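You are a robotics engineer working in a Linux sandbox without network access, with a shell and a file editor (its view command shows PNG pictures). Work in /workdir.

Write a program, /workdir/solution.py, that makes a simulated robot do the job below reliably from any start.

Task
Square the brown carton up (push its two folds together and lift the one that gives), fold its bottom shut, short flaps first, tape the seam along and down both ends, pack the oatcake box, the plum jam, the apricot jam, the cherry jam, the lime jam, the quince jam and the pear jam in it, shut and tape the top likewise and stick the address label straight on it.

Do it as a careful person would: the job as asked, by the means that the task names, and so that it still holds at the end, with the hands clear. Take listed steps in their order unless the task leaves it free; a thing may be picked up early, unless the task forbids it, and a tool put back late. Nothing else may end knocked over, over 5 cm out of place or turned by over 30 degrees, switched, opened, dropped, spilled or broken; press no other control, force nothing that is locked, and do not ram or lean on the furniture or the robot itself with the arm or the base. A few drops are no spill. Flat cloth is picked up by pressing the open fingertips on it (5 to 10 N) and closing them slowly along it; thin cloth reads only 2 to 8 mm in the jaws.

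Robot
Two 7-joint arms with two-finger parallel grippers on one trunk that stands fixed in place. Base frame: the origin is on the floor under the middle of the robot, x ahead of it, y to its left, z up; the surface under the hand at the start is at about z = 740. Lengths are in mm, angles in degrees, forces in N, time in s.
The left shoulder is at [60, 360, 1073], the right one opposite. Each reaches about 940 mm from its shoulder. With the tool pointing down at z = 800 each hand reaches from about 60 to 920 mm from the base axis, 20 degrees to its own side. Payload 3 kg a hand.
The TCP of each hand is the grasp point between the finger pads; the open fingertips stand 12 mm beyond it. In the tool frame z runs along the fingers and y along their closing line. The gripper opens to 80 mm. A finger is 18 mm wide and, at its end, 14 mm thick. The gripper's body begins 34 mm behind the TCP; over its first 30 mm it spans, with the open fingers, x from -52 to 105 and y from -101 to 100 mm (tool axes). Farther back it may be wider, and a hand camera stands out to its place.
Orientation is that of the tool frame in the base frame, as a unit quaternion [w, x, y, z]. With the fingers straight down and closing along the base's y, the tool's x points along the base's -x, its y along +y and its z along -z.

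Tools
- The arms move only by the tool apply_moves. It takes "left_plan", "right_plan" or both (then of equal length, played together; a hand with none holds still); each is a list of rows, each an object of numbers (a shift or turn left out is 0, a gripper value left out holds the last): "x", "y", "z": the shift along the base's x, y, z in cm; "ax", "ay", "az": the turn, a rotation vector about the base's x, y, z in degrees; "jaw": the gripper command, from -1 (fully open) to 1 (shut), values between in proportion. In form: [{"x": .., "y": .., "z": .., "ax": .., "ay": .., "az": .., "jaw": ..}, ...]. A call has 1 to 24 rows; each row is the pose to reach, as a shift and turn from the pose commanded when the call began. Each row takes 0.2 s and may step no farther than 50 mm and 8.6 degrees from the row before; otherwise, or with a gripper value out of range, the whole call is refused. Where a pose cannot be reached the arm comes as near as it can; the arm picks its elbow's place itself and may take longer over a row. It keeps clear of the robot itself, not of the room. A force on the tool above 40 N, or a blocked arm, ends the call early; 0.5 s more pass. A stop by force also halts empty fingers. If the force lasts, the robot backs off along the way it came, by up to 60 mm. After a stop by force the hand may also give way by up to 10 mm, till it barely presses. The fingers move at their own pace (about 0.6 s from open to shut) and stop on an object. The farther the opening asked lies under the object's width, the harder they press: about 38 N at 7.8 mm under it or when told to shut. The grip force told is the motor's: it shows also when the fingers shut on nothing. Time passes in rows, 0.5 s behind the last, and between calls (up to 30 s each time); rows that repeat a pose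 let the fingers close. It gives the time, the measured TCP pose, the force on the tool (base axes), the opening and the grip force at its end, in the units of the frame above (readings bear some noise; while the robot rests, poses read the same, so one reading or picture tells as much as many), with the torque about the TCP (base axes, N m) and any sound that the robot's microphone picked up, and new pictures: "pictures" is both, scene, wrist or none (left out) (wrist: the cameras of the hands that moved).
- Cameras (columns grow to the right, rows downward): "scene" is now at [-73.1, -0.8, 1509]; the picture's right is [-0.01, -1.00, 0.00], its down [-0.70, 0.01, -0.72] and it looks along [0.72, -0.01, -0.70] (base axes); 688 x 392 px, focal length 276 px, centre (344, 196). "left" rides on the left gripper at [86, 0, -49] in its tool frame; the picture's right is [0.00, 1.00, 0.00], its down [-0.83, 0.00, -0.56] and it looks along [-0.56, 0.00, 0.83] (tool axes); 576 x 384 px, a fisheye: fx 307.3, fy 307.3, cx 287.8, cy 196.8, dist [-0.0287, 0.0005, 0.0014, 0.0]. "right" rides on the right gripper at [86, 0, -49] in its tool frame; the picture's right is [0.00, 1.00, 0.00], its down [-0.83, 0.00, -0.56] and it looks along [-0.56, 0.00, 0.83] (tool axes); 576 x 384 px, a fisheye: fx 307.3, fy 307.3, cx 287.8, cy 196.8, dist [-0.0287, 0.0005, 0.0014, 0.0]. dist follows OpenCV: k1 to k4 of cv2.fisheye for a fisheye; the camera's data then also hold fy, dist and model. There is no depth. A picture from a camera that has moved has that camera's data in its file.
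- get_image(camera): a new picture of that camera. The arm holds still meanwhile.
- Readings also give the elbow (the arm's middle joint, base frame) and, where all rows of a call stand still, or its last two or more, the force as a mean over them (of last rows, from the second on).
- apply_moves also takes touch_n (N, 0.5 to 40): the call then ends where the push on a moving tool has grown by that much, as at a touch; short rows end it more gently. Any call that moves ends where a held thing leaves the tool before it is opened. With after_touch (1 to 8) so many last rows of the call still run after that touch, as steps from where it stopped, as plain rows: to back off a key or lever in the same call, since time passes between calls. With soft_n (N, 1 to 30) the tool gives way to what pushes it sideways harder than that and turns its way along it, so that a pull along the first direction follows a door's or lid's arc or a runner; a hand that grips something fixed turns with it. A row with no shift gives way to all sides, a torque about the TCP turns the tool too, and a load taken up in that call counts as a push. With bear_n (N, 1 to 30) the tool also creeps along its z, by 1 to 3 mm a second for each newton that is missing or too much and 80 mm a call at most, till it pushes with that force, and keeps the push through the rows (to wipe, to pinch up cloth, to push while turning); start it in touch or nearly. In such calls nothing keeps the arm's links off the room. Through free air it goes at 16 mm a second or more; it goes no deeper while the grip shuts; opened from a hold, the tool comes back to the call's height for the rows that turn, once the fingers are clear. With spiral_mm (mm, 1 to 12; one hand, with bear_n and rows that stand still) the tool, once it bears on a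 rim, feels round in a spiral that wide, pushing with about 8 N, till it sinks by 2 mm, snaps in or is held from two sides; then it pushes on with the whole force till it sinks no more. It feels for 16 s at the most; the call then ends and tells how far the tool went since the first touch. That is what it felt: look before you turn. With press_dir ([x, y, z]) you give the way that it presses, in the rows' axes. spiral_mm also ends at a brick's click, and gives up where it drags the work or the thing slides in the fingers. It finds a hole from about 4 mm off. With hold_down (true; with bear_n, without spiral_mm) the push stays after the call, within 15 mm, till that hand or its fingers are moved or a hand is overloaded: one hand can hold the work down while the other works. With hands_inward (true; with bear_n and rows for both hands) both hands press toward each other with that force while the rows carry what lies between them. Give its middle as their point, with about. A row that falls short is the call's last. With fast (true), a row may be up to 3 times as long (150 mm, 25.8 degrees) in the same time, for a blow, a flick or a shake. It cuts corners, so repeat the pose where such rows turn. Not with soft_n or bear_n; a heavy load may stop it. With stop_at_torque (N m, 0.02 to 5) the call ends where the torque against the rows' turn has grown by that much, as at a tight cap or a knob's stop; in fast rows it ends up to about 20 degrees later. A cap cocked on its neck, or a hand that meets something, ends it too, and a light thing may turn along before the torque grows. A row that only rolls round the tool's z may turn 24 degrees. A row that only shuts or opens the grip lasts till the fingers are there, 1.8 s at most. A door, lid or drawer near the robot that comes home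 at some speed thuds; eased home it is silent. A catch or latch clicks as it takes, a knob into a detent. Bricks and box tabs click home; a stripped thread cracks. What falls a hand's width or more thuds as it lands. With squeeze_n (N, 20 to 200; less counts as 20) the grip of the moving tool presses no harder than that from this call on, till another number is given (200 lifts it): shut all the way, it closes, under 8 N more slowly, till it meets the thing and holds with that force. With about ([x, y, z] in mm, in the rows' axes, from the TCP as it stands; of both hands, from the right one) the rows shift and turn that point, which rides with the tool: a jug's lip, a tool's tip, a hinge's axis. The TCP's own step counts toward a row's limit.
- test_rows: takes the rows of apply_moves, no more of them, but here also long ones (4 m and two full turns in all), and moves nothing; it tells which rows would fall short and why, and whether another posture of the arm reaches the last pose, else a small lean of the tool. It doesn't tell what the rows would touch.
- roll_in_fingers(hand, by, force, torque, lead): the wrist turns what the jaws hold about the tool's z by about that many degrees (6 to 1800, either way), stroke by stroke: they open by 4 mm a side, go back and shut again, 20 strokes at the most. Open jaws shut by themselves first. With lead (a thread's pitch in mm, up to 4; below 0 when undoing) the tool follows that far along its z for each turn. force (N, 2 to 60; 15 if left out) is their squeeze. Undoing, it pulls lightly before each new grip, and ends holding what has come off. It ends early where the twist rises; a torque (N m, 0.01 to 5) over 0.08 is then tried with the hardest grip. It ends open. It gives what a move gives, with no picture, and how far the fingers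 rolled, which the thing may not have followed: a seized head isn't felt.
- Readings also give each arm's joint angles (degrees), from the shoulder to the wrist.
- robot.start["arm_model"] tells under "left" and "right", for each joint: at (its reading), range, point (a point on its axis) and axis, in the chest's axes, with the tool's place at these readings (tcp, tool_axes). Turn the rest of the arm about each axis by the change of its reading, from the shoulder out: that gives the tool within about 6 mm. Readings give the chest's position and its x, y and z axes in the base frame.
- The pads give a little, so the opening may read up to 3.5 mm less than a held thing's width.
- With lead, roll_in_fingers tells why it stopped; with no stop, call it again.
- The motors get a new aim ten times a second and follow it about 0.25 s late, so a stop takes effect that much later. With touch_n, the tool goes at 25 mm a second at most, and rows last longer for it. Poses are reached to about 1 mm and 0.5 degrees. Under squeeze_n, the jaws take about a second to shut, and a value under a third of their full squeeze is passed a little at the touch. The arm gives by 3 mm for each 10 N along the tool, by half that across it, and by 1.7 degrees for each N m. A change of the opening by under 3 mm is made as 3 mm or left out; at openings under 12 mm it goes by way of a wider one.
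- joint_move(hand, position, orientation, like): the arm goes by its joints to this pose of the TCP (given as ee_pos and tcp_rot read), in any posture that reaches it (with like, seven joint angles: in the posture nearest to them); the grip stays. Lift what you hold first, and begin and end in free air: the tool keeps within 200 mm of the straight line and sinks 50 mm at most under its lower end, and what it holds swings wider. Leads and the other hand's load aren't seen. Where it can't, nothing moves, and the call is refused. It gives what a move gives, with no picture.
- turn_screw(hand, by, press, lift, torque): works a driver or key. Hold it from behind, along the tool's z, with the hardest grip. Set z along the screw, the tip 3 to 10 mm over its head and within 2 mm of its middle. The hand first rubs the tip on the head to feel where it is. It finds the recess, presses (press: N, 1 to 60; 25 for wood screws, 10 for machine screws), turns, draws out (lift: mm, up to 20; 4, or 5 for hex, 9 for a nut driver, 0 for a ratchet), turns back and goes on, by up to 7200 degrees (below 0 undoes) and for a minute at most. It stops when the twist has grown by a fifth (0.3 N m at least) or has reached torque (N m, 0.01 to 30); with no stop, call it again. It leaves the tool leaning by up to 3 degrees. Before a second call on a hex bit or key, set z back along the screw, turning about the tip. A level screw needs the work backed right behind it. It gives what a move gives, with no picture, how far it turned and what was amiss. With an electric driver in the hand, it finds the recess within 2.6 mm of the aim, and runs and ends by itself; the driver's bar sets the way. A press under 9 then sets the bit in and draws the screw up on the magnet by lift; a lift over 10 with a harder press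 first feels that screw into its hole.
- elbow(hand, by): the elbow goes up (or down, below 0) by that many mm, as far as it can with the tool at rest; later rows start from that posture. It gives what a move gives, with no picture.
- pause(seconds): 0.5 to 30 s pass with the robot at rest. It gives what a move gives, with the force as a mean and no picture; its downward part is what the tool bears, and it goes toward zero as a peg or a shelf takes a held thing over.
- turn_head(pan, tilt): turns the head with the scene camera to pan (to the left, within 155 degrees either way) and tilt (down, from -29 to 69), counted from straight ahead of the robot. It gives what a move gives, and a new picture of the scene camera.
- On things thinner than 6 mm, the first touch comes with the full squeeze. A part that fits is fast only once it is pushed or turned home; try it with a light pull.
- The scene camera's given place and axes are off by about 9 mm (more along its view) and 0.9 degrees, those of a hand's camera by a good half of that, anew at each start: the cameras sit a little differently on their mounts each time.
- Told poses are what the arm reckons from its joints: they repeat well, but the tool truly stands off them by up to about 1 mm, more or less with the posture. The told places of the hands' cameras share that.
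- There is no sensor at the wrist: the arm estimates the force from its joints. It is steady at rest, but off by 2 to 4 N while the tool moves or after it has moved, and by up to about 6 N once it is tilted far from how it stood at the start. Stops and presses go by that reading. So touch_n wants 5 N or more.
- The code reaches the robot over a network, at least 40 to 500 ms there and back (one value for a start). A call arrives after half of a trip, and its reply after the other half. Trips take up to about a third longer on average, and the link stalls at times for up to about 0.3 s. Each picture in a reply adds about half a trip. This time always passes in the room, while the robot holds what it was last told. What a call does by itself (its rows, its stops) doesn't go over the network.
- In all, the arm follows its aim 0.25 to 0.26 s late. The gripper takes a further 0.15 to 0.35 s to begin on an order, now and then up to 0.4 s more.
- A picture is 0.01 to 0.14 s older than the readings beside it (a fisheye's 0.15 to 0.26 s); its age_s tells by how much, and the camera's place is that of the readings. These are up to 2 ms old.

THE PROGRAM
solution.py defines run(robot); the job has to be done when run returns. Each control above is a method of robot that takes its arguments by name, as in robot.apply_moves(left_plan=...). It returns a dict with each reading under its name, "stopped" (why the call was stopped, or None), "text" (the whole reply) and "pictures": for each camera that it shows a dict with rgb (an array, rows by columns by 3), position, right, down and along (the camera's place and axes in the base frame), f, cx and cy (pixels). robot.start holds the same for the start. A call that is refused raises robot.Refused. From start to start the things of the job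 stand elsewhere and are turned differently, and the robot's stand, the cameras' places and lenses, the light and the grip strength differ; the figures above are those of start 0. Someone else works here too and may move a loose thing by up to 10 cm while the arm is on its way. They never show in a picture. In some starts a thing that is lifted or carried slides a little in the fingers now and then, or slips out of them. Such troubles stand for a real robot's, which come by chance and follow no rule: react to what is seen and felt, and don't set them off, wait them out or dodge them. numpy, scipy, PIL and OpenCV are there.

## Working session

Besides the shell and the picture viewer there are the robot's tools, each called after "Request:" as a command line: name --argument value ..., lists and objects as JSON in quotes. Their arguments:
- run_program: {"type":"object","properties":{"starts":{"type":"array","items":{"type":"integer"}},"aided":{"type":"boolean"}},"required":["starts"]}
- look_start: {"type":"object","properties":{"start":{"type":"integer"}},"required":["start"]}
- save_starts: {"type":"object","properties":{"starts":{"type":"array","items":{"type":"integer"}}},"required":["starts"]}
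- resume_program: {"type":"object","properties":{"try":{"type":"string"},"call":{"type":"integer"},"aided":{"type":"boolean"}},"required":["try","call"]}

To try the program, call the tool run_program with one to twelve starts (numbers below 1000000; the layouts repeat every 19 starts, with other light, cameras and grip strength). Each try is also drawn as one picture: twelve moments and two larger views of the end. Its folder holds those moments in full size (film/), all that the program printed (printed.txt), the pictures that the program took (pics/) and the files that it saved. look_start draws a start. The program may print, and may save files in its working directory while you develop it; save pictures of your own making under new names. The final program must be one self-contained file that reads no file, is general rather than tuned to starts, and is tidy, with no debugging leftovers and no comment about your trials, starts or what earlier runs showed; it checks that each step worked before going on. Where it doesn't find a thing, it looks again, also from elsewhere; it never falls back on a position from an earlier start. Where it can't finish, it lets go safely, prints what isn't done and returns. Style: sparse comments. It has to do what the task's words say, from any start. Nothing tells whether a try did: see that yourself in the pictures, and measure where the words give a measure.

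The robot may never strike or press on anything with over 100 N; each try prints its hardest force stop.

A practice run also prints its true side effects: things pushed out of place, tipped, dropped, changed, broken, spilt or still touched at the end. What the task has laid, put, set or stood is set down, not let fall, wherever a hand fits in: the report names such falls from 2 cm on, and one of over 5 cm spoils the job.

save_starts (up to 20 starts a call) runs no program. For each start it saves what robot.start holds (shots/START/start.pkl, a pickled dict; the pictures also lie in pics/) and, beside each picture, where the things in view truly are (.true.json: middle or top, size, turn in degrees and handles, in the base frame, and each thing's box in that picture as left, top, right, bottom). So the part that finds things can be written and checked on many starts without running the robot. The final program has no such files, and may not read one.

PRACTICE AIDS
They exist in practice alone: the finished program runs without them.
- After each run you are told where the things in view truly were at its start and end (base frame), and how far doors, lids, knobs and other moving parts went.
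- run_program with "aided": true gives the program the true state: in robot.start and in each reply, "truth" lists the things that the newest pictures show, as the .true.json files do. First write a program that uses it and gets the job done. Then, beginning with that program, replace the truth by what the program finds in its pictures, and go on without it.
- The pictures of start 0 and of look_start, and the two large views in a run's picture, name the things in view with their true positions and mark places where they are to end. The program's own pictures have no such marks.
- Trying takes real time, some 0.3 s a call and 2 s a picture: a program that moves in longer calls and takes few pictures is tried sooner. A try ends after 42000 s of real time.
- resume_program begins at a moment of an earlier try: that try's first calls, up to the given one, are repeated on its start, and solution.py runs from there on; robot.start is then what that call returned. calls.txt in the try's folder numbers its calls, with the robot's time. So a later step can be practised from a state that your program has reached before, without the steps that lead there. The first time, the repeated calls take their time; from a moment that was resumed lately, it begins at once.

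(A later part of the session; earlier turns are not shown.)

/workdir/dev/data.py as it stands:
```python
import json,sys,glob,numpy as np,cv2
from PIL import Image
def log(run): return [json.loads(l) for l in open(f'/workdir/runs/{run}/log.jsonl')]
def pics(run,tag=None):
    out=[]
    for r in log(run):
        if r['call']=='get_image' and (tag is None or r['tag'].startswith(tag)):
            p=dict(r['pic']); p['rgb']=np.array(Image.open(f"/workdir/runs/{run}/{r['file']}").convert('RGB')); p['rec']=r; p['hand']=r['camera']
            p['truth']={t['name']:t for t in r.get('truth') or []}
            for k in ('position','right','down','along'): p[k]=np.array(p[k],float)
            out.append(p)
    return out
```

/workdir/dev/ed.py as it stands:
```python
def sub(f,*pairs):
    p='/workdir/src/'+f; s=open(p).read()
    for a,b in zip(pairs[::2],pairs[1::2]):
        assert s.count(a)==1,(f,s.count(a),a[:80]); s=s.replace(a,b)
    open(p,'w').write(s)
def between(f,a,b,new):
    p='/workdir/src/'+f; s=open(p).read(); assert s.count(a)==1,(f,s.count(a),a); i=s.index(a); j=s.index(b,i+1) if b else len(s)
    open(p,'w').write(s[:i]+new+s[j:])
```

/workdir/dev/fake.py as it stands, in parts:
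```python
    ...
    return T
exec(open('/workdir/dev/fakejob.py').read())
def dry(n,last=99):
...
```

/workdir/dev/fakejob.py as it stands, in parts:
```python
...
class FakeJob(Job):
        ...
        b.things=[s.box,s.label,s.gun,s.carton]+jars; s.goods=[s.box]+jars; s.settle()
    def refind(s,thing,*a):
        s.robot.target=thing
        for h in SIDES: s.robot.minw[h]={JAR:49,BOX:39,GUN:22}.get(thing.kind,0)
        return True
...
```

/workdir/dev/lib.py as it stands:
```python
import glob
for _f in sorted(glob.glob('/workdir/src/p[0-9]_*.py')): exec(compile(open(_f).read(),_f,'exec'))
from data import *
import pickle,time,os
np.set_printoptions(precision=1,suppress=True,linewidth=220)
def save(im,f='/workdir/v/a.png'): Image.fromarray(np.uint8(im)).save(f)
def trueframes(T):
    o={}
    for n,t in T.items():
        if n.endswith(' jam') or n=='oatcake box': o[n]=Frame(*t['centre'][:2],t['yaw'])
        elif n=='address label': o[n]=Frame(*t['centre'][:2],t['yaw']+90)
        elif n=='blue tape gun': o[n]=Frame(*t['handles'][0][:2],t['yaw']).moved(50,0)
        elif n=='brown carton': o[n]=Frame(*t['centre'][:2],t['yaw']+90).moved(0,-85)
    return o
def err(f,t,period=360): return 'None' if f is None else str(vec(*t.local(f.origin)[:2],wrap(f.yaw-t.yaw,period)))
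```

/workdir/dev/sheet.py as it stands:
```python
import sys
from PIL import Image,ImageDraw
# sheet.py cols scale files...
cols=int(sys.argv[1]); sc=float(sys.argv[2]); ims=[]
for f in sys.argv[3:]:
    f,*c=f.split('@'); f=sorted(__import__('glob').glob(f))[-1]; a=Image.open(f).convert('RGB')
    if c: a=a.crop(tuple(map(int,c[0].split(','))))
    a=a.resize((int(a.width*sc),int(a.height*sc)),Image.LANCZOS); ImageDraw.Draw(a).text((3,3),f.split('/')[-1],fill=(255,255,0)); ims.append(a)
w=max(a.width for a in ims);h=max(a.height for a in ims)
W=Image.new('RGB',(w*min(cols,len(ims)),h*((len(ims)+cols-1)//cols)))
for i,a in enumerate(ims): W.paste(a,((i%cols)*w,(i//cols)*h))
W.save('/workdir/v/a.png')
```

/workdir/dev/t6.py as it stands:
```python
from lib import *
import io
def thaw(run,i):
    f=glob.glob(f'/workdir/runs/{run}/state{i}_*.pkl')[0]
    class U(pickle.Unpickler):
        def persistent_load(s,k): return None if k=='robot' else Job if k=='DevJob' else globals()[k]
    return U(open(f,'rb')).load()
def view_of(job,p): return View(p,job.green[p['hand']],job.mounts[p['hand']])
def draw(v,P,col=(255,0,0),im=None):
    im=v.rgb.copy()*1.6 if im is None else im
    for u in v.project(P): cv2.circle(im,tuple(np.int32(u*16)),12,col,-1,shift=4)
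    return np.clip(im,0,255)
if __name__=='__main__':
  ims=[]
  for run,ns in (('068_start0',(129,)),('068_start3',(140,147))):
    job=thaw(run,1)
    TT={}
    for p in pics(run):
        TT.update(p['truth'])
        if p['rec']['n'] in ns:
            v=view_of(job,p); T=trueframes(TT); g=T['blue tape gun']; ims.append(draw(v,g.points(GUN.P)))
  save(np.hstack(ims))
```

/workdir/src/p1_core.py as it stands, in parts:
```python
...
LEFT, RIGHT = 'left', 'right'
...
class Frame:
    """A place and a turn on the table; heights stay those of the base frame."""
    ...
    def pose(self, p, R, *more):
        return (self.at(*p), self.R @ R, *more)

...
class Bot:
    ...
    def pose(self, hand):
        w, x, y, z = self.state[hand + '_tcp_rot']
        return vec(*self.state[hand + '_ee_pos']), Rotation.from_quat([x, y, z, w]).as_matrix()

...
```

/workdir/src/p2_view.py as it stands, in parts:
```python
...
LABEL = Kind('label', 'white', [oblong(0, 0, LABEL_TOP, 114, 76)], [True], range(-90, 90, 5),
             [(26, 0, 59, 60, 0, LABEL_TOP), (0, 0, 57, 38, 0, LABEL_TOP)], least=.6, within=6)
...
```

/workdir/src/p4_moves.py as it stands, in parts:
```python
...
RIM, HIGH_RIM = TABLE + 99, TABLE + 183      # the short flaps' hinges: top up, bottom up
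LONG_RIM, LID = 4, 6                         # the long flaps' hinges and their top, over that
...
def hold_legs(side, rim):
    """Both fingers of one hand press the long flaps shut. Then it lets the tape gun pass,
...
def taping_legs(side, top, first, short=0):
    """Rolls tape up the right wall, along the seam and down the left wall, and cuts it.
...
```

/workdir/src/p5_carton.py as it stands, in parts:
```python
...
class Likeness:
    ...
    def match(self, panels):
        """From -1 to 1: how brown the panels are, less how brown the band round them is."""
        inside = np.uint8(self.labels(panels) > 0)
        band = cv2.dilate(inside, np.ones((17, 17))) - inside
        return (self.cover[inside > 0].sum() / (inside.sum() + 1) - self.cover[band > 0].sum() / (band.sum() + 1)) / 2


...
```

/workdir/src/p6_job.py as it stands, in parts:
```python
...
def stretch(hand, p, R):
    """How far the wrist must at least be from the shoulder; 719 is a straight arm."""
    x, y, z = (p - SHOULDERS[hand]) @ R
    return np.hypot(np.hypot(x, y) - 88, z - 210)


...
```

```bash
cd /workdir/dev; python3 - <<'E'
from ed import *
s=open('fakejob.py').read()
s=s.replace("""    def refind(s,thing,*a):
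        s.robot.target=thing""","""    def refind(s,thing,*a):
        if thing.kind is LABEL and s.bot.opening[LEFT]==0: return False
        s.robot.target=thing""")
open('fakejob.py','w').write(s)
E
ls ../runs | grep -E "start(34|15|30|49|11)$"; time OMP_NUM_THREADS=1 python3 fake.py 15 11; for r in $(ls ../runs | grep -E "start(34|15|49)$"); do echo $r; python3 lg.py $r "run_tape:[0-9]+>play" | grep -E "l\[6[0-9][0-9] -" | head -4;  python3 lg.py $r FAIL; done
```

```text
065_start11
070_start11
071_start11
072_start11
075_start15
082_start30
082_start34
083_start34
084_start30
084_start34
089_start49
15: t=1127 calls=410 jm=11 moved=7 
11: t=1161 calls=433 jm=7 moved=9 
075_start15
206 FAIL <lambda>:1691>tape:1557>run_tape:1577>handle:1297>get_ready:1568>begin:1456>travel:739>require:30 Trouble('no safe way for the arm')
082_start34
182 FAIL <lambda>:1748>shut:1579>inspect:1231>travel:741>require:30 Trouble('no safe way for the arm')
083_start34
084_start34
154 FAIL <lambda>:1756>shut:1595>perform:1512>play:237>send:252>check_stop:259 Slipped('a thing slipped out of the fingers')
089_start49
real	0m22.028s
user	0m42.768s
sys	0m0.256s
```

```bash
cd /workdir/dev; cat > t59.py <<'E'
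from t6 import *
for f in Frame(672,-59,-10.2),Frame(679,-66,-12.7),Frame(679,-66,-7.7),Frame(617,-1,-6),Frame(622,-29,-10):
    print(f.x,f.y)
    for name,legs,h in (('hold',hold_legs(1,HIGH_RIM),LEFT),('tape',taping_legs(-1,HIGH_RIM+LID,36),RIGHT),('tape50',taping_legs(-1,HIGH_RIM+LID,50),RIGHT),('tapetop',taping_legs(-1,RIM+LID,50),RIGHT)):
        print('  ',name,[[round(stretch(h,*f.pose(*w)[:2])) for w in leg[-3:]] for leg in legs])
E
python3 t59.py; grep -n "top + 290\|stay, 0, 0, 200" -r ../src_075/*.py | head
```

```text
672.0 -59.0
   hold [[622, 611], [605, 605, 604], [605], [605, 610, 664], [698, 728], [681], [678], [702, 698], [680]]
   tape [[367, 351], [336], [341, 344], [366, 371, 374], [417], [507, 607, 667], [688, 684, 680], [679, 682], [622, 676], [649, 413]]
   tape50 [[367, 351], [336], [340, 341], [366, 371, 374], [417], [507, 607, 667], [702, 698, 693], [692, 694], [622, 676], [649, 413]]
   tapetop [[354, 343], [357], [361, 364], [365, 371, 374], [418], [508, 609, 675], [714, 711, 707], [707, 711], [632, 687], [641, 397]]
679.0 -66.0
   hold [[638, 628], [621, 621, 621], [622], [622, 631, 685], [708, 736], [689], [686], [710, 708], [702]]
   tape [[363, 346], [330], [336, 339], [364, 370, 373], [420], [514, 616, 677], [699, 695, 691], [689, 693], [632, 687], [659, 414]]
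   tape50 [[363, 346], [329], [334, 336], [364, 370, 373], [420], [514, 616, 677], [713, 709, 704], [703, 704], [632, 687], [659, 414]]
   tapetop [[350, 339], [351], [357, 359], [364, 370, 374], [422], [515, 619, 686], [725, 721, 718], [717, 722], [642, 698], [651, 398]]
679.0 -66.0
   hold [[624, 613], [607, 607, 607], [607], [606, 602, 654], [705, 739], [692], [689], [713, 705], [670]]
   tape [[383, 370], [357], [360, 362], [380, 384, 385], [421], [503, 597, 655], [676, 672, 668], [667, 670], [612, 664], [638, 421]]
   tape50 [[383, 370], [358], [360, 361], [380, 384, 385], [421], [503, 597, 655], [689, 685, 681], [680, 681], [612, 664], [638, 421]]
   tapetop [[371, 362], [377], [380, 381], [378, 383, 385], [422], [504, 600, 664], [702, 698, 695], [694, 699], [622, 675], [630, 405]]
617.0 -1.0
   hold [[541, 529], [521, 521, 521], [522], [522, 531, 597], [631, 659], [606], [602], [629, 631], [615]]
   tape [[340, 322], [307], [312, 315], [340, 347, 349], [398], [494, 598, 660], [682, 678, 673], [672, 676], [613, 669], [641, 392]]
   tape50 [[340, 322], [306], [310, 312], [340, 347, 349], [398], [494, 598, 660], [695, 691, 687], [686, 687], [613, 669], [641, 392]]
   tapetop [[326, 315], [329], [334, 337], [340, 347, 350], [399], [495, 600, 668], [708, 704, 700], [700, 705], [624, 680], [633, 375]]
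622.0 -29.0
   hold [[566, 554], [547, 547, 547], [548], [548, 559, 622], [648, 675], [624], [620], [647, 648], [640]]
   tape [[324, 305], [289], [295, 299], [326, 333, 336], [388], [488, 594, 657], [680, 676, 671], [670, 674], [610, 667], [638, 380]]
   tape50 [[324, 305], [288], [293, 295], [326, 333, 336], [388], [488, 594, 657], [694, 690, 685], [684, 685], [610, 667], [638, 380]]
   tapetop [[310, 298], [313], [319, 321], [326, 333, 337], [390], [489, 597, 666], [707, 703, 699], [698, 703], [621, 678], [630, 363]]
../src_075/p4_moves.py:156:            [over, offset(stay, 0, 0, 200), offset(stay, 0, 0, 20)], [offset(stay, 0, 0, -4)],
```

```bash
cd /workdir; python3 dev/lg.py 095_start53 | grep -iE "stop|force|FAIL" | head; python3 dev/lg.py 089_start49 "run_tape" | head -40; cat runs/095_start53/printed.txt
```

```text
214 FAIL <lambda>:1860>tape:1696>run_tape:1726>begin:1587>travel:767>require:30 Trouble('no safe way for the arm')
FAIL 5 taping the bottom 214 <lambda>:1860>tape:1696>run_tape:1726>begin:1587>travel:767>require:30 Trouble('no safe way for the arm')
```

```bash
cd /workdir; cat dev/lg.py; python3 - <<'E'
import json,glob
for run in sorted(glob.glob('runs/095_*')):
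  for l in open(run+'/log.jsonl'):
    r=json.loads(l)
    if r.get('stopped') and 'feel' not in r['where']: print(run[5:],r['n'],r['where'][-70:],r['stopped'][:120])
E
```

```text
import sys,json,glob,numpy as np
np.set_printoptions(precision=0,suppress=True,linewidth=220)
# lg.py run [from to]  : says and notes; with a range all calls
runs=sorted(glob.glob('/workdir/runs/'+sys.argv[1]+'*')); rng=list(map(int,sys.argv[2:4])) if len(sys.argv)>3 else None
pat=sys.argv[2] if len(sys.argv)==3 else None
import re
I=lambda v:'['+' '.join('%d'%round(x) for x in v)+']'
for run in runs:
  if len(runs)>1: print('==',run.split('/')[-1])
  for l in open(run+'/log.jsonl'):
    r=json.loads(l); o=None
    if rng and not rng[0]<=r['n']<=rng[1]: continue
    note=re.sub(r'\(the readings.*?\)|; the commanded pose.*?(/|$)|stopped in ','',r.get('note','')).replace('the force on the tool ','')
    w='>'.join(r.get('where','').split('>')[-3:])
    if r['call']=='say': o=f"{r['n']} {r['text']}"
    elif rng:
        o=f"{r['n']} {r['call'][:5]} {w} "+('' if r['call']=='get_image' else ' '.join(f"{h[0]}{I(r[h+'_ee_pos'])}F{I(r[h+'_contact_force'])}w{r[h+'_gripper_width']:.0f}" for h in ('left','right')))+' '+note[:200]
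    elif note and not re.fullmatch(r'(heard: (rip|snap|, )+|row \d+ \(\w+ hand\): changed by as much as was asked| / )+',note): o=f"{r['n']} {w} {note[:220]}"
    if o and (not pat or re.search(pat,o)): print(o)
095_start51 115 square:1608>open_out:1639>play:239 stopped in row 8 (right hand): the force on the tool changed by as much as was asked; the commanded pose now lies on the
095_start51 155 shut:1683>perform:1600>play:239 stopped in row 17 (left hand): the held thing left the tool; the commanded pose is now the measured one
095_start51 379 >handle:1425>stow:1789>put:1369>travel:763>change_posture:787>play:239 stopped in row 7 (right hand): the held thing left the tool; the commanded pose is now the measured one
095_start52 93 square:1608>open_out:1639>play:239 stopped in row 11 (right hand): the force on the tool changed by as much as was asked; the commanded pose now lies on th
095_start53 104 square:1608>open_out:1632>play:239 stopped in row 13 (left hand): the force on the tool passed its limit at 40 N (the readings are from after the stop); th
095_start53 121 square:1608>open_out:1639>play:239 stopped in row 8 (right hand): the force on the tool changed by as much as was asked; the commanded pose now lies on the
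095_start53 163 shut:1683>perform:1600>play:239 stopped in row 15 (left hand): the held thing left the tool; the commanded pose is now the measured one
095_start54 79 square:1608>open_out:1639>play:239 stopped in row 12 (right hand): the force on the tool changed by as much as was asked; the commanded pose now lies on th
095_start54 369 shut:1683>perform:1600>play:239 stopped in row 18 (left hand): the held thing left the tool; the commanded pose is now the measured one
095_start55 91 square:1608>open_out:1639>play:239 stopped in row 8 (right hand): the force on the tool changed by as much as was asked; the commanded pose now lies on the
095_start55 245 andle:1425>stow:1780>fetch:1524>pick:1345>take:1362>shift:269>play:239 stopped in row 6 (left hand): the held thing left the tool; the commanded pose is now the measured one
095_start56 81 square:1608>open_out:1639>play:239 stopped in row 9 (right hand): the force on the tool changed by as much as was asked; the commanded pose now lies on the
095_start56 121 shut:1683>perform:1600>play:239 stopped in row 16 (left hand): the held thing left the tool; the commanded pose is now the measured one
095_start57 98 square:1608>open_out:1639>play:239 stopped in row 7 (right hand): the force on the tool changed by as much as was asked; the commanded pose now lies on the
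095_start61 55 de:1499>handle:1425>errand:1495>pick:1345>take:1362>shift:269>play:239 stopped in row 5 (right hand): the held thing left the tool; the commanded pose is now the measured one
095_start61 109 square:1608>open_out:1639>play:239 stopped in row 7 (right hand): the force on the tool changed by as much as was asked; the commanded pose now lies on the
```

```bash
cd /workdir; python3 dev/lg.py 095_start53 96 130; python3 dev/lg.py 095_start53 THINGS
```

```text
96 get_i make_room:1511>look_over:1438>look:1203  
96 STEP 2 squaring the carton wall 139
97 apply begin:1587>travel:772>play:239 l[666 246 867]F[2 0 0]w48 r[764 -199 866]F[0 1 -1]w47 
98 apply square:1608>open_out:1624>play:239 l[666 245 806]F[1 -1 -1]w48 r[765 -200 806]F[1 1 -1]w47 
99 pause open_out:1625>look:1202>rest:259 l[666 246 806]F[1 0 -1]w48 r[765 -199 806]F[0 1 -1]w47 
100 get_i square:1608>open_out:1625>look:1203  
101 get_i square:1608>open_out:1625>look:1203  
102 apply square:1608>open_out:1631>play:239 l[670 230 755]F[-6 23 3]w49 r[763 -186 757]F[6 -23 1]w47 
103 apply square:1608>open_out:1632>play:239 l[672 218 754]F[-3 10 3]w49 r[760 -179 839]F[2 -8 2]w47 
104 apply square:1608>open_out:1632>play:239 l[675 175 754]F[-1 2 1]w48 r[742 -193 882]F[-2 -1 0]w47 row 13 (left hand): passed its limit at 40 N 
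105 apply back_out:1593>shift:269>play:239 l[674 184 779]F[-1 1 0]w48 r[744 -202 907]F[-1 0 -1]w47 
106 apply back_out:1593>shift:269>play:239 l[669 203 795]F[1 -2 0]w48 r[749 -222 922]F[-1 2 -1]w47 
107 apply back_out:1593>shift:269>play:239 l[669 204 894]F[0 -2 0]w48 r[749 -222 1022]F[0 1 0]w47 
108 apply inspect:1294>travel:772>play:239 l[662 267 1030]F[1 -2 1]w80 r[760 -219 1030]F[0 0 1]w80 
109 pause inspect:1295>look:1202>rest:259 l[662 267 1030]F[1 -2 1]w80 r[760 -219 1030]F[0 0 0]w80 
110 get_i square:1611>inspect:1295>look:1203  
111 get_i square:1611>inspect:1295>look:1203  
111 CARTON lying 2 guess (715.3, 23.9, 12.6) [85] got (708.3, -29.7, 8.6) [6] 0.82 true (847.4, -130.3, -80.7) [5] [4.7]
112 apply begin:1587>travel:772>play:239 l[673 195 866]F[1 0 1]w50 r[742 -256 878]F[1 0 -2]w50 
113 apply square:1608>open_out:1624>play:239 l[674 195 807]F[2 0 0]w47 r[743 -256 818]F[-2 1 0]w47 
114 apply square:1608>open_out:1631>play:239 l[678 179 756]F[-5 25 6]w47 r[740 -242 768]F[2 -21 3]w47 
115 apply square:1608>open_out:1632>play:239 l[679 170 754]F[-2 10 2]w47 r[740 -236 835]F[3 -8 4]w47 
116 apply square:1608>open_out:1632>play:239 l[686 123 756]F[-2 5 2]w47 r[736 -207 909]F[-1 -5 6]w47 
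117 apply square:1608>open_out:1632>play:239 l[691 87 756]F[-2 5 1]w47 r[728 -157 926]F[-2 -1 16]w47 
118 apply press:291>shift:269>play:239 l[691 86 756]F[-1 2 1]w47 r[728 -157 926]F[-1 -1 9]w47 
119 apply square:1608>open_out:1636>play:239 l[677 172 907]F[0 -4 0]w47 r[728 -156 926]F[-3 1 8]w47 
120 apply square:1608>open_out:1637>play:239 l[677 172 906]F[0 -4 0]w47 r[720 -107 897]F[0 2 3]w47 
121 apply square:1608>open_out:1639>play:239 l[677 172 906]F[0 -4 0]w47 r[717 -84 880]F[-1 4 1]w47 row 8 (right hand): changed by as much as was asked
122 apply square:1608>open_out:1640>play:239 l[677 172 906]F[0 -4 0]w47 r[729 -170 923]F[-4 2 4]w47 
123 apply square:1608>open_out:1640>play:239 l[678 172 906]F[0 -4 0]w47 r[741 -252 985]F[-2 0 -1]w47 
124 apply inspect:1294>travel:772>play:239 l[677 171 1030]F[0 -2 1]w80 r[752 -324 1029]F[1 1 0]w80 
125 pause inspect:1295>look:1202>rest:259 l[677 171 1030]F[0 -2 1]w80 r[752 -324 1029]F[1 0 0]w80 
126 get_i square:1611>inspect:1295>look:1203  
127 get_i square:1611>inspect:1295>look:1203  
127 CARTON lying 2 guess (715.3, -76.0, 8.6) [85] got (719.9, -109.2, 7.7) [78] 0.69 true (720.5, -109.5, 8.7) [79] [79.0]
127 STEP 3 standing it bottom up wall 216
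128 apply travel:763>change_posture:787>play:239 l[677 171 1031]F[0 -2 1]w80 r[752 -324 1029]F[1 0 0]w80 
129 joint travel:763>change_posture:790>reposture:297 l[696 57 981]F[-2 -6 0]w80 r[752 -324 1029]F[0 2 2]w80 
130 apply begin:1587>travel:772>play:239 l[696 58 980]F[-2 -7 0]w71 r[746 -300 1003]F[2 -1 1]w71 
20 THINGS [('oatca', 784, 423, -22), ('label', 941, 284, 13), ('tape ', 865, -353, 8), ('flat ', 715, 24, 13), ('quinc', 673, -333, 0), ('lime ', 650, -224, 0), ('plum ', 661, 294, 0), ('apric', 664, 401, 0), ('cherr', 781, 304, 0), ('pear ', 736, -225, 0)] table 580 35 0.0 600.0
```

```bash
cd /workdir/src; cat p2_view.py
```

```text
# ---------------------------------------------------------------- cameras

def ramp(value, zero, one):
    return np.clip((value - zero) / (one - zero), 0, 1)


def log_colours(rgb):
    """Redness and blueness against green, and brightness."""
    r, g, b = np.log(cv2.GaussianBlur(rgb, (0, 0), .7) + 3).transpose(2, 0, 1)
    return np.dstack([r - g, b - g, g])


def table_colour(picture):
    """The largest greenish surface in a picture; all colours are judged against it."""
    colours = log_colours(cv2.blur(np.asarray(picture['rgb'], np.float32), (5, 5))).reshape(-1, 3)
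    colours = colours[colours[:, 2] > 3.8]
    green = np.median(colours[colours[:, 0] < np.percentile(colours[:, 0], 8)], 0)
    for _ in range(4):
        green = np.median(colours[(abs(colours - green)[:, :2] < .05).all(1)], 0)
    return green


COLOURS = {
    'green': lambda r, b, light: ramp(abs(r), .11, .06) * ramp(b, .12, .06) * ramp(light, -1.5, -1.2),
    'solid': lambda r, b, light: ramp(np.hypot(r, b), .08, .16),
    'gold': lambda r, b, light: np.maximum(ramp(r, .14, .26) * ramp(b, -.3, -.42) * ramp(b, -1.05, -.9),
                                           ramp(light, .45, .6) * ramp(b - r, -.08, -.2)),
    'yellow': lambda r, b, light: ramp(r, .1, .22) * ramp(b, -.75, -.98),
    'brown': lambda r, b, light: ramp(r - b / 2, .2, .36) * ramp(b, -.95, -.75),
    'blue': lambda r, b, light: ramp(b - r / 2, .22, .42),
    'white': lambda r, b, light: ramp(light, -.05, .25) * ramp(b, -.02, .05) * ramp(r, .03, .1),
}


class View:
    """A picture with its camera; mount is the camera's true shift and turn from its told place."""

    def __init__(self, picture, green, mount):
        self.rgb = np.asarray(picture['rgb'], np.float32)
        self.colours = (log_colours(self.rgb) - green).astype(np.float32)
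        self.fields = {}
        self.focal = vec(picture['f'], picture.get('fy', picture['f']))
        self.centre = vec(picture['cx'], picture['cy'])
        self.dist = picture['dist'] if picture.get('model') == 'fisheye' else None
        self.told = vec(*picture['position']), Rotation.from_matrix(
            np.c_[picture['right'], picture['down'], picture['along']]).as_matrix()
        self.seat(mount)
        self.clear = np.ones(self.rgb.shape[:2], np.float32)
        if self.dist is not None:
            v, u = np.indices(self.clear.shape)
            off = abs(u - self.centre[0])
            self.clear[(v > self.centre[1] + 58) & (off > 75) | (np.hypot(off, v - self.centre[1]) > 310)] = 0

    def seat(self, mount):
        self.position = self.told[0] + self.told[1] @ mount[:3]
        self.axes = self.told[1] @ turn(mount[3:])

    def bend(self, t):
        return 1 + sum(k * t ** (2 * i + 2) for i, k in enumerate(self.dist))

    def project(self, P):
        Q = (P - self.position) @ self.axes
        if self.dist is None:
            return self.centre + self.focal * Q[..., :2] / np.maximum(Q[..., 2:], 1e-6)
        r = np.hypot(Q[..., :1], Q[..., 1:2]) + 1e-9
        t = np.arctan2(r, Q[..., 2:])
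        return self.centre + self.focal * Q[..., :2] * t * self.bend(np.minimum(t, 1.4)) / r

    def rays(self, pixels):
        flat = (pixels - self.centre) / self.focal
        t = r = np.linalg.norm(flat, axis=-1, keepdims=True) + 1e-9
        for _ in range(4):
            t = r / self.bend(t)
        return np.concatenate([flat / r * np.sin(t), np.cos(t)], -1) @ self.axes.T

    def field(self, colour):
        if colour not in self.fields:
            self.fields[colour] = COLOURS[colour](*self.colours.transpose(2, 0, 1)).astype(np.float32)
        return self.fields[colour]

    def edges(self, pixels, outward, colour, reach):
        """Where a colour ends along these lines in the picture, and how clearly."""
        steps = np.arange(-reach - 4, reach + 4.1, .5)
        lines = pixels[:, None] + outward[:, None] * steps[:, None]
        profile = sample(self.field(colour), lines)
        drop = cv2.filter2D(profile, -1, vec(*[1] * 6, 0, 0, 0, *[-1] * 6)[None] / 6) - abs(steps) / reach / 12
        drop[:, abs(steps) > reach] = -1
        rough = drop.argmax(1)
        rows = np.arange(len(pixels))
        change = np.linalg.norm(np.gradient(cv2.blur(sample(self.rgb, lines), (3, 1)), axis=1), axis=2)
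        weights = change ** 3 * np.exp(-((steps - steps[rough, None]) / 2) ** 2) + 1e-9
        found = pixels + outward * ((weights @ steps) / weights.sum(1))[:, None]
        return found, drop[rows, rough] * sample(self.clear, found[None])[0]


def sample(image, pixels):
    pixels = pixels.astype(np.float32)
    return cv2.remap(image, pixels[..., 0], pixels[..., 1], cv2.INTER_LINEAR)


def overhead(views, colour, frame, xs, ys, z):
    """A map of one colour at one height, the mean of all views, and where it is seen at all."""
    P = frame.points(np.dstack([*np.meshgrid(xs, ys), np.full((len(ys), len(xs)), z)]))
    total, seen = 0, 0
    for view in views:
        pixels, rays = view.project(P), view.position - P
        weight = sample(view.clear, pixels) * ramp(rays[..., 2] / np.linalg.norm(rays, axis=2), .2, .9) ** 2
        total, seen = total + weight * sample(view.field(colour), pixels), seen + weight
    return (total / np.maximum(seen, 1e-3)).astype(np.float32), seen > 1e-3


def normals(view, P, along, out):
    """The picture's unit directions across an edge, pointing to the side of out."""
    pixels = view.project(P)
    across = (view.project(P + along) - pixels) @ np.array([[0, 1], [-1, 0]])
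    across *= np.sign(((view.project(P + out) - pixels) * across).sum(1, keepdims=True))
    return pixels, across / (np.linalg.norm(across, axis=1, keepdims=True) + 1e-9)


# ---------------------------------------------------------------- things on the table

def disc(x, y, z, radius):
    N = np.array([vec(cos(a), sin(a), 0) for a in range(0, 360, 10)])
    return vec(x, y, z) + radius * N, N


def oblong(x, y, z, length, width, trim=5):
    P, N = [], []
    for angle, half, side in ((0, length, width), (90, width, length), (180, length, width), (270, width, length)):
        for t in np.linspace(trim - side / 2, side / 2 - trim, max(3, min(24, int(side / 5)))):
            P.append(vec(x, y, z) + Rz(angle) @ vec(half / 2, t, 0))
            N.append(Rz(angle)[:, 0])
    return np.array(P), np.array(N)


class Kind:
    """How a thing looks from above (rims of one colour) and the room it takes.

    A rim that is not flat counts only where it faces away from the camera.
    A block is (x, y, half length, half width, corner radius, top).
    It is found where it has the least score and half of each rim lies within some pixels of an edge."""

    def __init__(self, name, colour, rims, flat, yaws, blocks, least=.4, within=2.2):
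        self.name, self.colour, self.rims, self.yaws, self.blocks = name, colour, rims, yaws, blocks
        self.least, self.within = least, within
        self.P, self.N = (np.concatenate(parts) for parts in zip(*rims))
        self.rim = np.concatenate([np.full(len(rim[0]), k) for k, rim in enumerate(rims)])
        self.flat = np.array(flat)[self.rim]
        self.top = self.P[:, 2].mean()

    def stencil(self, yaw, cell):
        half = int(np.linalg.norm(self.P[:, :2], axis=1).max() / cell) + 6
        mask = np.zeros((2 * half + 1,) * 2, np.uint8)
        for P, _ in self.rims:
            cv2.fillPoly(mask, [np.int32(((P @ Rz(yaw).T)[:, :2] / cell + half) * 16)], 1, shift=4)
        inner = cv2.erode(mask, np.ones((3, 3)))
        ring = cv2.dilate(mask, np.ones((9, 9))) - cv2.dilate(mask, np.ones((3, 3)))
        return (inner / inner.sum() - ring / ring.sum()).astype(np.float32)

    def scores(self, views, frame, xs, ys):
        plan, _ = overhead(views, self.colour, frame, xs, ys, self.top)
        return np.array([cv2.filter2D(plan, -1, self.stencil(yaw, xs[1] - xs[0]), borderType=cv2.BORDER_CONSTANT)
                         for yaw in self.yaws])

    def search(self, views, frame, length, width, count=1, cell=3):
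        """The best places for it in an oblong round a frame, as (score, frame)."""
        xs, ys = np.arange(-length / 2, length / 2, cell), np.arange(-width / 2, width / 2, cell)
        scores, found = self.scores(views, frame, xs, ys), []
        for _ in range(count):
            k, j, i = np.unravel_index(scores.argmax(), scores.shape)
            found.append((float(scores[k, j, i]), frame.moved(xs[i], ys[j], self.yaws[k])))
            scores[:, np.hypot(*np.meshgrid(xs - xs[i], ys - ys[j])) < 42] = -1
        return found

    def sightings(self, view, frame, reach):
        """Rim points with the pixels where they are seen; which points these are, and which were looked for."""
        P, N = frame.points(self.P), self.N @ frame.R.T
        pixels, outward = normals(view, P, np.cross(UP, N), N)
        rays = P - view.position
        rays /= np.linalg.norm(rays, axis=1, keepdims=True)
        due = (self.flat | ((rays * N).sum(1) > -.05)) & (rays[:, 2] < -.3) & (sample(view.clear, pixels[None])[0] > .9)
        found, strength = view.edges(pixels, outward, self.colour, reach)
        good = due & (strength > .4)
        return (self.P[good], found[good], outward[good]), good, due

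    def fit(self, views, frame, reaches=(10, 5, 3)):
        """Moves a frame onto the rims in the pictures. Gives it, or None unless each rim matches."""
        for reach in reaches:
            seen, good, due = zip(*(self.sightings(view, frame, reach) for view in views))
            if np.sum(good) < 8:
                return None
            result = least_squares(
                lambda x: np.concatenate([misses(view, frame.moved(*x), *s) for view, s in zip(views, seen)]),
                np.zeros(3 if len(self.yaws) > 1 else 2), loss='cauchy', f_scale=reach / 4)
            frame = frame.moved(*result.x)
        matched, wanted = self.rim[np.nonzero(good)[1]][abs(result.fun) < self.within], self.rim[np.nonzero(due)[1]]
        if all((matched == k).sum() > max(4, (wanted == k).sum() / 2) for k in range(len(self.rims))):
            return frame
        return None


class Fallen(Kind):
    """A jar on its side, with its lid toward x: a solid oblong that ends in a bar of gold."""

    def scores(self, *args):
        return np.minimum(super().scores(*args), FALLEN_LID.scores(*args))


def misses(view, frame, P, found, outward):
    return ((view.project(frame.points(P)) - found) * outward).sum(1)


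JAR_TOP, BOX_TOP, LABEL_TOP = TABLE + 64, TABLE + 60, TABLE + 75
JAR = Kind('jar', 'gold', [disc(0, 0, JAR_TOP, 22.1)], [False], [0], [(0, 0, 0, 0, 25, JAR_TOP)])
FALLEN = Fallen('jar', 'solid', [oblong(3, 0, TABLE + 25, 56, 44)], [True], range(-180, 180, 6),
                [(0, 0, 32, 25, 0, TABLE + 50)], least=.65)
FALLEN_LID = Kind('lid', 'gold', [oblong(28, 0, TABLE + 25, 10, 40, 1)], [True], FALLEN.yaws, [])
BOX = Kind('oatcake box', 'yellow', [oblong(0, 0, BOX_TOP, 100, 40)], [False], range(-90, 90, 5),
           [(0, 0, 50, 20, 0, BOX_TOP)])
LABEL = Kind('label', 'white', [oblong(0, 0, LABEL_TOP, 114, 76)], [True], range(-90, 90, 5),
             [(26, 0, 59, 60, 0, LABEL_TOP), (0, 0, 57, 38, 0, LABEL_TOP)], least=.6, within=6)
STUCK_LABEL = Kind('label', 'white', [oblong(0, 0, TABLE + 105, 114, 76)], [True], range(-90, 90, 5), [])
GUN = Kind('tape gun', 'blue', [oblong(-44.4, 0, TABLE + 43.7, 131, 21, 7), disc(79, 27, TABLE + 55, 37)], [False, True],
           range(-180, 180, 5),
           [(-46, 0, 64, 11, 0, TABLE + 45), (79, 26, 0, 0, 55, TABLE + 58), (155, -25, 30, 10, 12, TABLE + 55)])
FLAT = Kind('flat carton', 'brown', [oblong(0, 0, TABLE + 9, 268, 410)], [False], range(-60, 60, 2),
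            [(0, 0, 136, 205, 0, TABLE + 14)])


class Thing:
    fallen = False

    def __init__(self, kind, frame):
        self.kind, self.frame, self.name, self.blocks = kind, frame, kind.name, kind.blocks

    def corners(self):
        return np.array([(x + i * (length + radius * .85), y + j * (width + radius * .85), z)
                         for x, y, length, width, radius, top in self.blocks
                         for i in (-1, 0, 1) for j in (-1, 0, 1) for z in (TABLE, top)])

    def gap(self, P):
        Q = self.frame.local(P)
        gap = np.inf
        for x, y, length, width, radius, top in self.blocks:
            beside = np.linalg.norm(np.maximum(abs(Q[..., :2] - (x, y)) - (length, width), 0), axis=-1) - radius
            over = Q[..., 2] - top
            gap = np.minimum(gap, np.where((beside > 0) & (over > 0), np.hypot(beside, over), np.maximum(beside, over)))
        return gap


def find_table(views):
    """The frame at the middle of the table's near edge, with x into the table, and its half width."""
    xs, ys = np.arange(-200, 1500, 5), np.arange(-1300, 1300, 5)
    plan, _ = overhead(views, 'green', BASE, xs, ys, TABLE)
    mask = cv2.morphologyEx(np.uint8(cv2.blur(plan, (3, 3)) > .5), cv2.MORPH_OPEN, np.ones((7, 7)))
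    _, parts, stats, _ = cv2.connectedComponentsWithStats(mask)
    j, i = np.nonzero((stats[:, cv2.CC_STAT_AREA] > 1500)[parts] & (mask > 0))
    if not len(i):
        raise Trouble('no table in sight')
    P = np.c_[xs[i], ys[j], 0 * i]
    rect = cv2.minAreaRect(np.float32(P[:, :2]))
    frame = Frame(0, 0, wrap(rect[2], 90, about=bearing(rect[0])))
    low, high = frame.local(P).min(0), frame.local(P).max(0)
    return frame.moved(low[0], (low[1] + high[1]) / 2), (high[1] - low[1]) / 2


def calibrate(views, jars):
    """Finds how each hand's camera sits on its mount from the jars' lids, seen from all sides."""
    hands = list(views)
    spread = np.tile(vec(4, 4, 4, .4, .4, .4), len(hands))
    x = np.r_[0 * spread, np.ravel([(f.x, f.y) for f in jars])]

    def place(x):
        for hand, mount in zip(hands, x[:len(spread)].reshape(-1, 6)):
            for view in views[hand]:
                view.seat(mount)
        return [Frame(*xy, 0) for xy in x[len(spread):].reshape(-1, 2)]

    def residuals(x):
        frames = place(x)
        return np.concatenate([x[:len(spread)] / spread] + [misses(view, frames[k], *s) / 2 for view, k, s in seen])

    seen = []
    for view in sum(views.values(), []):
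        for k, rough in enumerate(jars):
            score, frame = JAR.search([view], rough, 96, 96)[0]
            frame = JAR.fit([view], frame) if score > .5 and frame.distance(rough) < 22 else None
            if frame is not None:
                seen.append((view, k, JAR.sightings(view, frame, 3)[0]))
    for scale in (5, .7):
        x = least_squares(residuals, x, loss='cauchy', f_scale=scale, x_scale='jac').x
    place(x)
    return dict(zip(hands, x[:len(spread)].reshape(-1, 6)))


JAMS = {'plum': (.30, .08, -1.35), 'apricot': (.42, -.40, -.83), 'cherry': (.53, -.03, -1.15),
        'lime': (-.03, -.40, -.64), 'quince': (.60, -.16, -.96), 'pear': (.19, -.41, -.42)}


def name_jams(views, jars):
    """Names the jars by the colour under their lids, and gives them in the order of packing."""
    costs = []
    for jar in jars:
        P, N = disc(jar.frame.x, jar.frame.y, JAR_TOP - 19, 24)
        colours = [np.mean(list(JAMS.values()), 0)]
        for view in views:
            rays = (view.position - P) / np.linalg.norm(view.position - P, axis=1, keepdims=True)
            pixels = view.project(P)[None]
            seen = ((rays * N).sum(1) > .4) & (rays[:, 2] > .55) & (sample(view.clear, pixels)[0] > .9)
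            colours += list(sample(view.colours, pixels)[0][seen])
        costs.append((((np.median(colours, 0) - list(JAMS.values())) * (1, 1, .4)) ** 2).sum(1))
    jars = [jars[i] for i in linear_sum_assignment(np.transpose(costs))[1]]
    for jar, name in zip(jars, JAMS):
        jar.name = name + ' jam'
    return jars
```

```bash
cd /workdir; python3 dev/lg.py 095_start55 236 275; python3 dev/lg.py 095_start51 372 400; cat dev/lib.py
```

```text
236 pause inspect:1295>look:1202>rest:259 l[669 216 1034]F[0 -1 1]w80 r[579 -277 1034]F[1 -1 2]w80 
237 get_i spread:1757>inspect:1295>look:1203  
238 get_i spread:1757>inspect:1295>look:1203  
238 CARTON top 2 guess (623.7, -30.7, -10.3) [-58, -58, -18, -18] got (623.1, -29.1, -14.1) [-58, -58, -18, -18] 0.67 true (623.0, -30.0, -14.3) [-57, -57, -18, -17] [89.9]
238 STEP 8 packing wall 550
239 apply pick:1335>travel:772>play:239 l[712 482 842]F[0 0 1]w80 r[579 -277 1034]F[1 -1 2]w80 
240 pause pick:1338>look:1202>rest:259 l[712 481 842]F[0 0 1]w80 r[579 -277 1034]F[1 -2 2]w80 
241 get_i fetch:1524>pick:1338>look:1203  
241 refind oatcake box True moved 0.7 err [ 0.3  0.4 -0.2]
242 apply pick:1345>take:1352>play:239 l[714 481 826]F[0 0 0]w80 r[579 -277 1034]F[2 -1 2]w80 
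243 apply take:1353>feel:279>play:239 l[714 481 797]F[0 -1 2]w80 r[579 -277 1034]F[2 -1 2]w80 
244 apply take:1353>grip:273>play:239 l[714 481 797]F[0 -1 2]w39 r[579 -277 1034]F[2 -1 2]w80 
245 apply take:1362>shift:269>play:239 l[713 481 885]F[1 0 1]w34 r[579 -277 1034]F[2 -1 3]w80 row 6 (left hand): the held thing left the tool
246 apply handle:1430>grip:273>play:239 l[713 481 884]F[1 0 1]w80 r[579 -277 1034]F[2 -1 3]w80 
247 apply look_at:1274>travel:772>play:239 l[664 440 960]F[1 0 0]w80 r[579 -277 1034]F[1 0 3]w80 
248 pause look_at:1275>look:1202>rest:259 l[664 440 960]F[1 0 0]w80 r[579 -277 1034]F[1 0 3]w80 
249 get_i look_for:1280>look_at:1275>look:1203  
249 REFIND oatcake box True moved 50.6 err [-10.8   8.9   0.2]
250 apply pick:1335>travel:772>play:239 l[754 451 842]F[0 0 2]w80 r[579 -277 1034]F[-1 0 1]w80 
251 pause pick:1338>look:1202>rest:259 l[754 451 842]F[0 0 2]w80 r[579 -277 1034]F[-1 0 1]w80 
252 get_i fetch:1524>pick:1338>look:1203  
252 REFIND oatcake box True moved 19.3 err [-26.9  -1.8  -2.2]
253 apply pick:1335>travel:772>play:239 l[805 383 846]F[0 0 1]w80 r[579 -277 1034]F[-1 0 0]w80 
254 pause pick:1338>look:1202>rest:259 l[806 383 846]F[0 0 1]w80 r[579 -277 1034]F[-1 0 0]w80 
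255 get_i errand:1495>pick:1338>look:1203  
255 refind cherry jam True moved 1.0 err [ 1.1 -1.   0. ]
256 apply pick:1345>take:1352>play:239 l[804 383 831]F[2 1 1]w80 r[579 -277 1034]F[0 0 0]w80 
257 apply take:1353>feel:279>play:239 l[804 383 802]F[1 0 1]w80 r[579 -277 1034]F[0 0 0]w80 
258 apply take:1353>grip:273>play:239 l[804 383 802]F[2 0 1]w50 r[579 -277 1034]F[0 0 0]w80 
259 apply take:1362>shift:269>play:239 l[804 383 890]F[1 1 -1]w50 r[579 -277 1034]F[1 -1 0]w80 
260 apply put:1369>travel:772>play:239 l[685 335 889]F[2 1 0]w50 r[579 -277 1034]F[0 1 1]w80 
261 apply put:1372>feel:279>play:239 l[685 335 801]F[2 -1 1]w50 r[579 -277 1034]F[0 0 1]w80 row 19 (left hand): changed by as much as was asked
262 apply let_go:1381>grip:273>play:239 l[685 335 801]F[1 -1 1]w64 r[579 -277 1034]F[0 0 1]w80 
263 apply let_go:1384>shift:269>play:239 l[684 335 831]F[2 0 1]w64 r[579 -277 1034]F[0 0 1]w80 
264 apply let_go:1385>shift:269>play:239 l[684 335 894]F[1 0 0]w64 r[579 -277 1034]F[1 0 2]w80 
265 apply pick:1335>travel:772>play:239 l[759 433 842]F[1 0 1]w80 r[579 -277 1034]F[1 1 2]w80 
266 pause pick:1338>look:1202>rest:259 l[759 433 843]F[1 0 1]w80 r[579 -277 1034]F[1 1 2]w80 
267 get_i fetch:1524>pick:1338>look:1203  
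267 REFIND oatcake box False moved 0.0 err [-26.9  -1.8  -2.2]
268 apply look_at:1274>travel:772>play:239 l[709 433 960]F[1 1 1]w80 r[579 -277 1034]F[0 0 1]w80 
269 pause look_at:1275>look:1202>rest:259 l[709 433 959]F[0 1 1]w80 r[579 -277 1034]F[0 0 1]w80 
270 get_i look_for:1280>look_at:1275>look:1203  
270 REFIND oatcake box True moved 17.7 err [-10.6   5.   -0.1]
271 apply pick:1335>travel:772>play:239 l[758 450 842]F[0 -1 0]w80 r[579 -277 1034]F[0 1 1]w80 
272 pause pick:1338>look:1202>rest:259 l[758 450 842]F[0 -1 0]w80 r[579 -277 1034]F[0 1 1]w80 
273 get_i fetch:1524>pick:1338>look:1203  
273 REFIND oatcake box True moved 17.6 err [-26.8  -1.8  -0.1]
274 apply pick:1335>travel:772>play:239 l[760 433 842]F[1 0 2]w80 r[579 -277 1034]F[0 1 1]w80 
275 pause pick:1338>look:1202>rest:259 l[760 433 842]F[1 0 2]w80 r[579 -277 1034]F[0 1 1]w80 
372 apply pick:1335>travel:772>play:239 l[677 215 1030]F[0 0 -2]w80 r[561 -407 845]F[0 -2 -1]w80 
373 pause pick:1338>look:1202>rest:259 l[677 215 1030]F[0 0 -2]w80 r[561 -407 845]F[0 -2 -1]w80 
374 get_i fetch:1524>pick:1338>look:1203  
374 refind pear jam True moved 1.8 err [1.7 0.4 0. ]
375 apply pick:1345>take:1352>play:239 l[677 215 1030]F[0 0 -2]w80 r[559 -408 832]F[-1 -1 0]w80 
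376 apply take:1353>feel:279>play:239 l[677 215 1030]F[0 0 -2]w80 r[558 -409 802]F[2 -1 1]w80 
377 apply take:1353>grip:273>play:239 l[677 215 1030]F[0 0 -2]w80 r[558 -408 801]F[2 0 1]w49 
378 apply take:1362>shift:269>play:239 l[677 215 1030]F[0 0 -2]w80 r[558 -408 890]F[-2 -1 -1]w49 
379 apply travel:763>change_posture:787>play:239 l[677 215 1030]F[0 0 -3]w80 r[590 -346 985]F[-1 -2 0]w31 heard: thud / row 7 (right hand): the held thing left the tool
380 apply handle:1430>grip:273>play:239 l[677 215 1030]F[0 0 -3]w80 r[590 -346 986]F[-1 -1 0]w80 
381 apply look_at:1274>travel:772>play:239 l[677 215 1030]F[-1 0 -1]w80 r[540 -346 961]F[-2 1 1]w80 
382 pause look_at:1275>look:1202>rest:259 l[677 215 1030]F[-1 0 -1]w80 r[540 -346 961]F[-2 1 1]w80 
383 get_i look_for:1280>look_at:1275>look:1203  
383 REFIND pear jam False moved 0.0 err [  -5.1 -123.     0. ]
384 apply travel:763>change_posture:787>play:239 l[677 215 1030]F[-1 0 -1]w80 r[540 -346 961]F[-2 1 1]w80 
385 joint travel:763>change_posture:790>reposture:297 l[677 215 1030]F[0 -1 -2]w80 r[480 -346 1040]F[-1 0 0]w80 
386 apply look_at:1274>travel:772>play:239 l[677 215 1030]F[0 -1 -2]w80 r[481 -346 1040]F[-2 0 1]w80 
387 pause look_at:1275>look:1202>rest:259 l[677 215 1030]F[0 -1 -2]w80 r[480 -346 1040]F[-2 0 1]w80 
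388 get_i look_for:1280>look_at:1275>look:1203  
389 apply look_at:1274>travel:772>play:239 l[677 215 1030]F[0 0 -2]w80 r[565 -381 960]F[-1 -1 0]w80 
390 pause look_at:1275>look:1202>rest:259 l[677 215 1030]F[1 0 -2]w80 r[565 -380 961]F[0 -1 0]w80 
391 get_i look_for:1282>look_at:1275>look:1203  
391 FAIL pack:1775><genexpr>:1775>handle:1424>look_for:1283>stand_up:1408>require:30 Trouble('the pear jam has fallen out of reach')
392 get_i   
393 get_i   
import glob
for _f in sorted(glob.glob('/workdir/src/p[0-9]_*.py')): exec(compile(open(_f).read(),_f,'exec'))
from data import *
import pickle,time,os
np.set_printoptions(precision=1,suppress=True,linewidth=220)
def save(im,f='/workdir/v/a.png'): Image.fromarray(np.uint8(im)).save(f)
def trueframes(T):
    o={}
    for n,t in T.items():
        if n.endswith(' jam') or n=='oatcake box': o[n]=Frame(*t['centre'][:2],t['yaw'])
        elif n=='address label': o[n]=Frame(*t['centre'][:2],t['yaw']+90)
        elif n=='blue tape gun': o[n]=Frame(*t['handles'][0][:2],t['yaw']).moved(50,0)
        elif n=='brown carton': o[n]=Frame(*t['centre'][:2],t['yaw']+90).moved(0,-85)
    return o
def err(f,t,period=360): return 'None' if f is None else str(vec(*t.local(f.origin)[:2],wrap(f.yaw-t.yaw,period)))
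```

```bash
cd /workdir; python3 dev/sheet.py 3 1.0 runs/095_start55/p241_left.png runs/095_start55/p249_left.png runs/095_start55/p252_left.png runs/095_start51/p383_right.png runs/095_start51/p388_right.png runs/095_start51/p391_right.png
```

```text
(no output)
```

View /workdir/v/a.png

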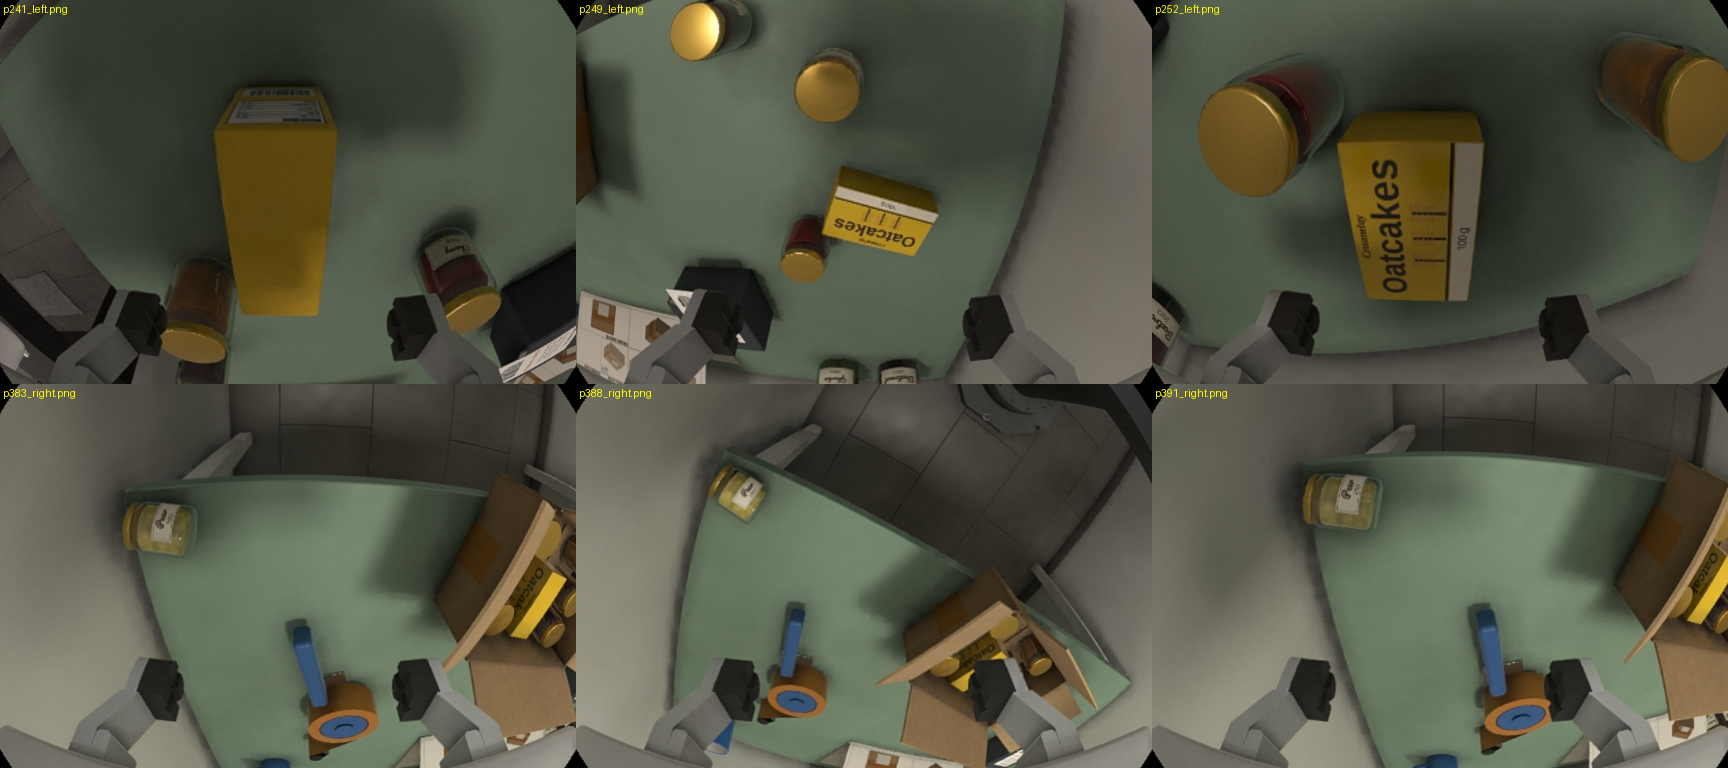

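```bash
cd /workdir; python3 - <<'E'
import json,glob,re
seen=set()
for run in sorted(glob.glob('runs/*')):
  try: rs=[json.loads(l) for l in open(run+'/log.jsonl')]
  except Exception: continue
  held={}
  for i,r in enumerate(rs):
    if r['call']=='say':
        m=re.match(r'(?i)refind (.*?) True',r['text'])
        if m: name=m.group(1)
    w=r.get('where','')
    if 'take' in w and 'grip' in w: t0=r['time_s']
    if r.get('stopped') and 'left the tool' in r['stopped'] and 'perform' not in w and 'shut' not in w and 'label' not in w:
        h='left' if 'left hand' in r['stopped'] else 'right'
        print(run[5:],r['n'],r['tag'][:8],name[:6],re.sub(r':\d+','',w)[-52:],[round(v) for v in r[h+'_ee_pos']],'t+%.1f'%(r['time_s']-t0),'thud' in r['note'])
E
```

```text
075_start8 430 taping t tape g >return_gun>handle>errand>put_on_table>put>feel>play [795, -294, 816] t+87.1 False
075_start8 445 taping t tape g pe>return_gun>move_gun>handle>errand>pick>shift>play [767, -344, 849] t+106.7 FalseTraceback (most recent call last):
  File "<stdin>", line 12, in <module>
KeyError: 'time_s'
```

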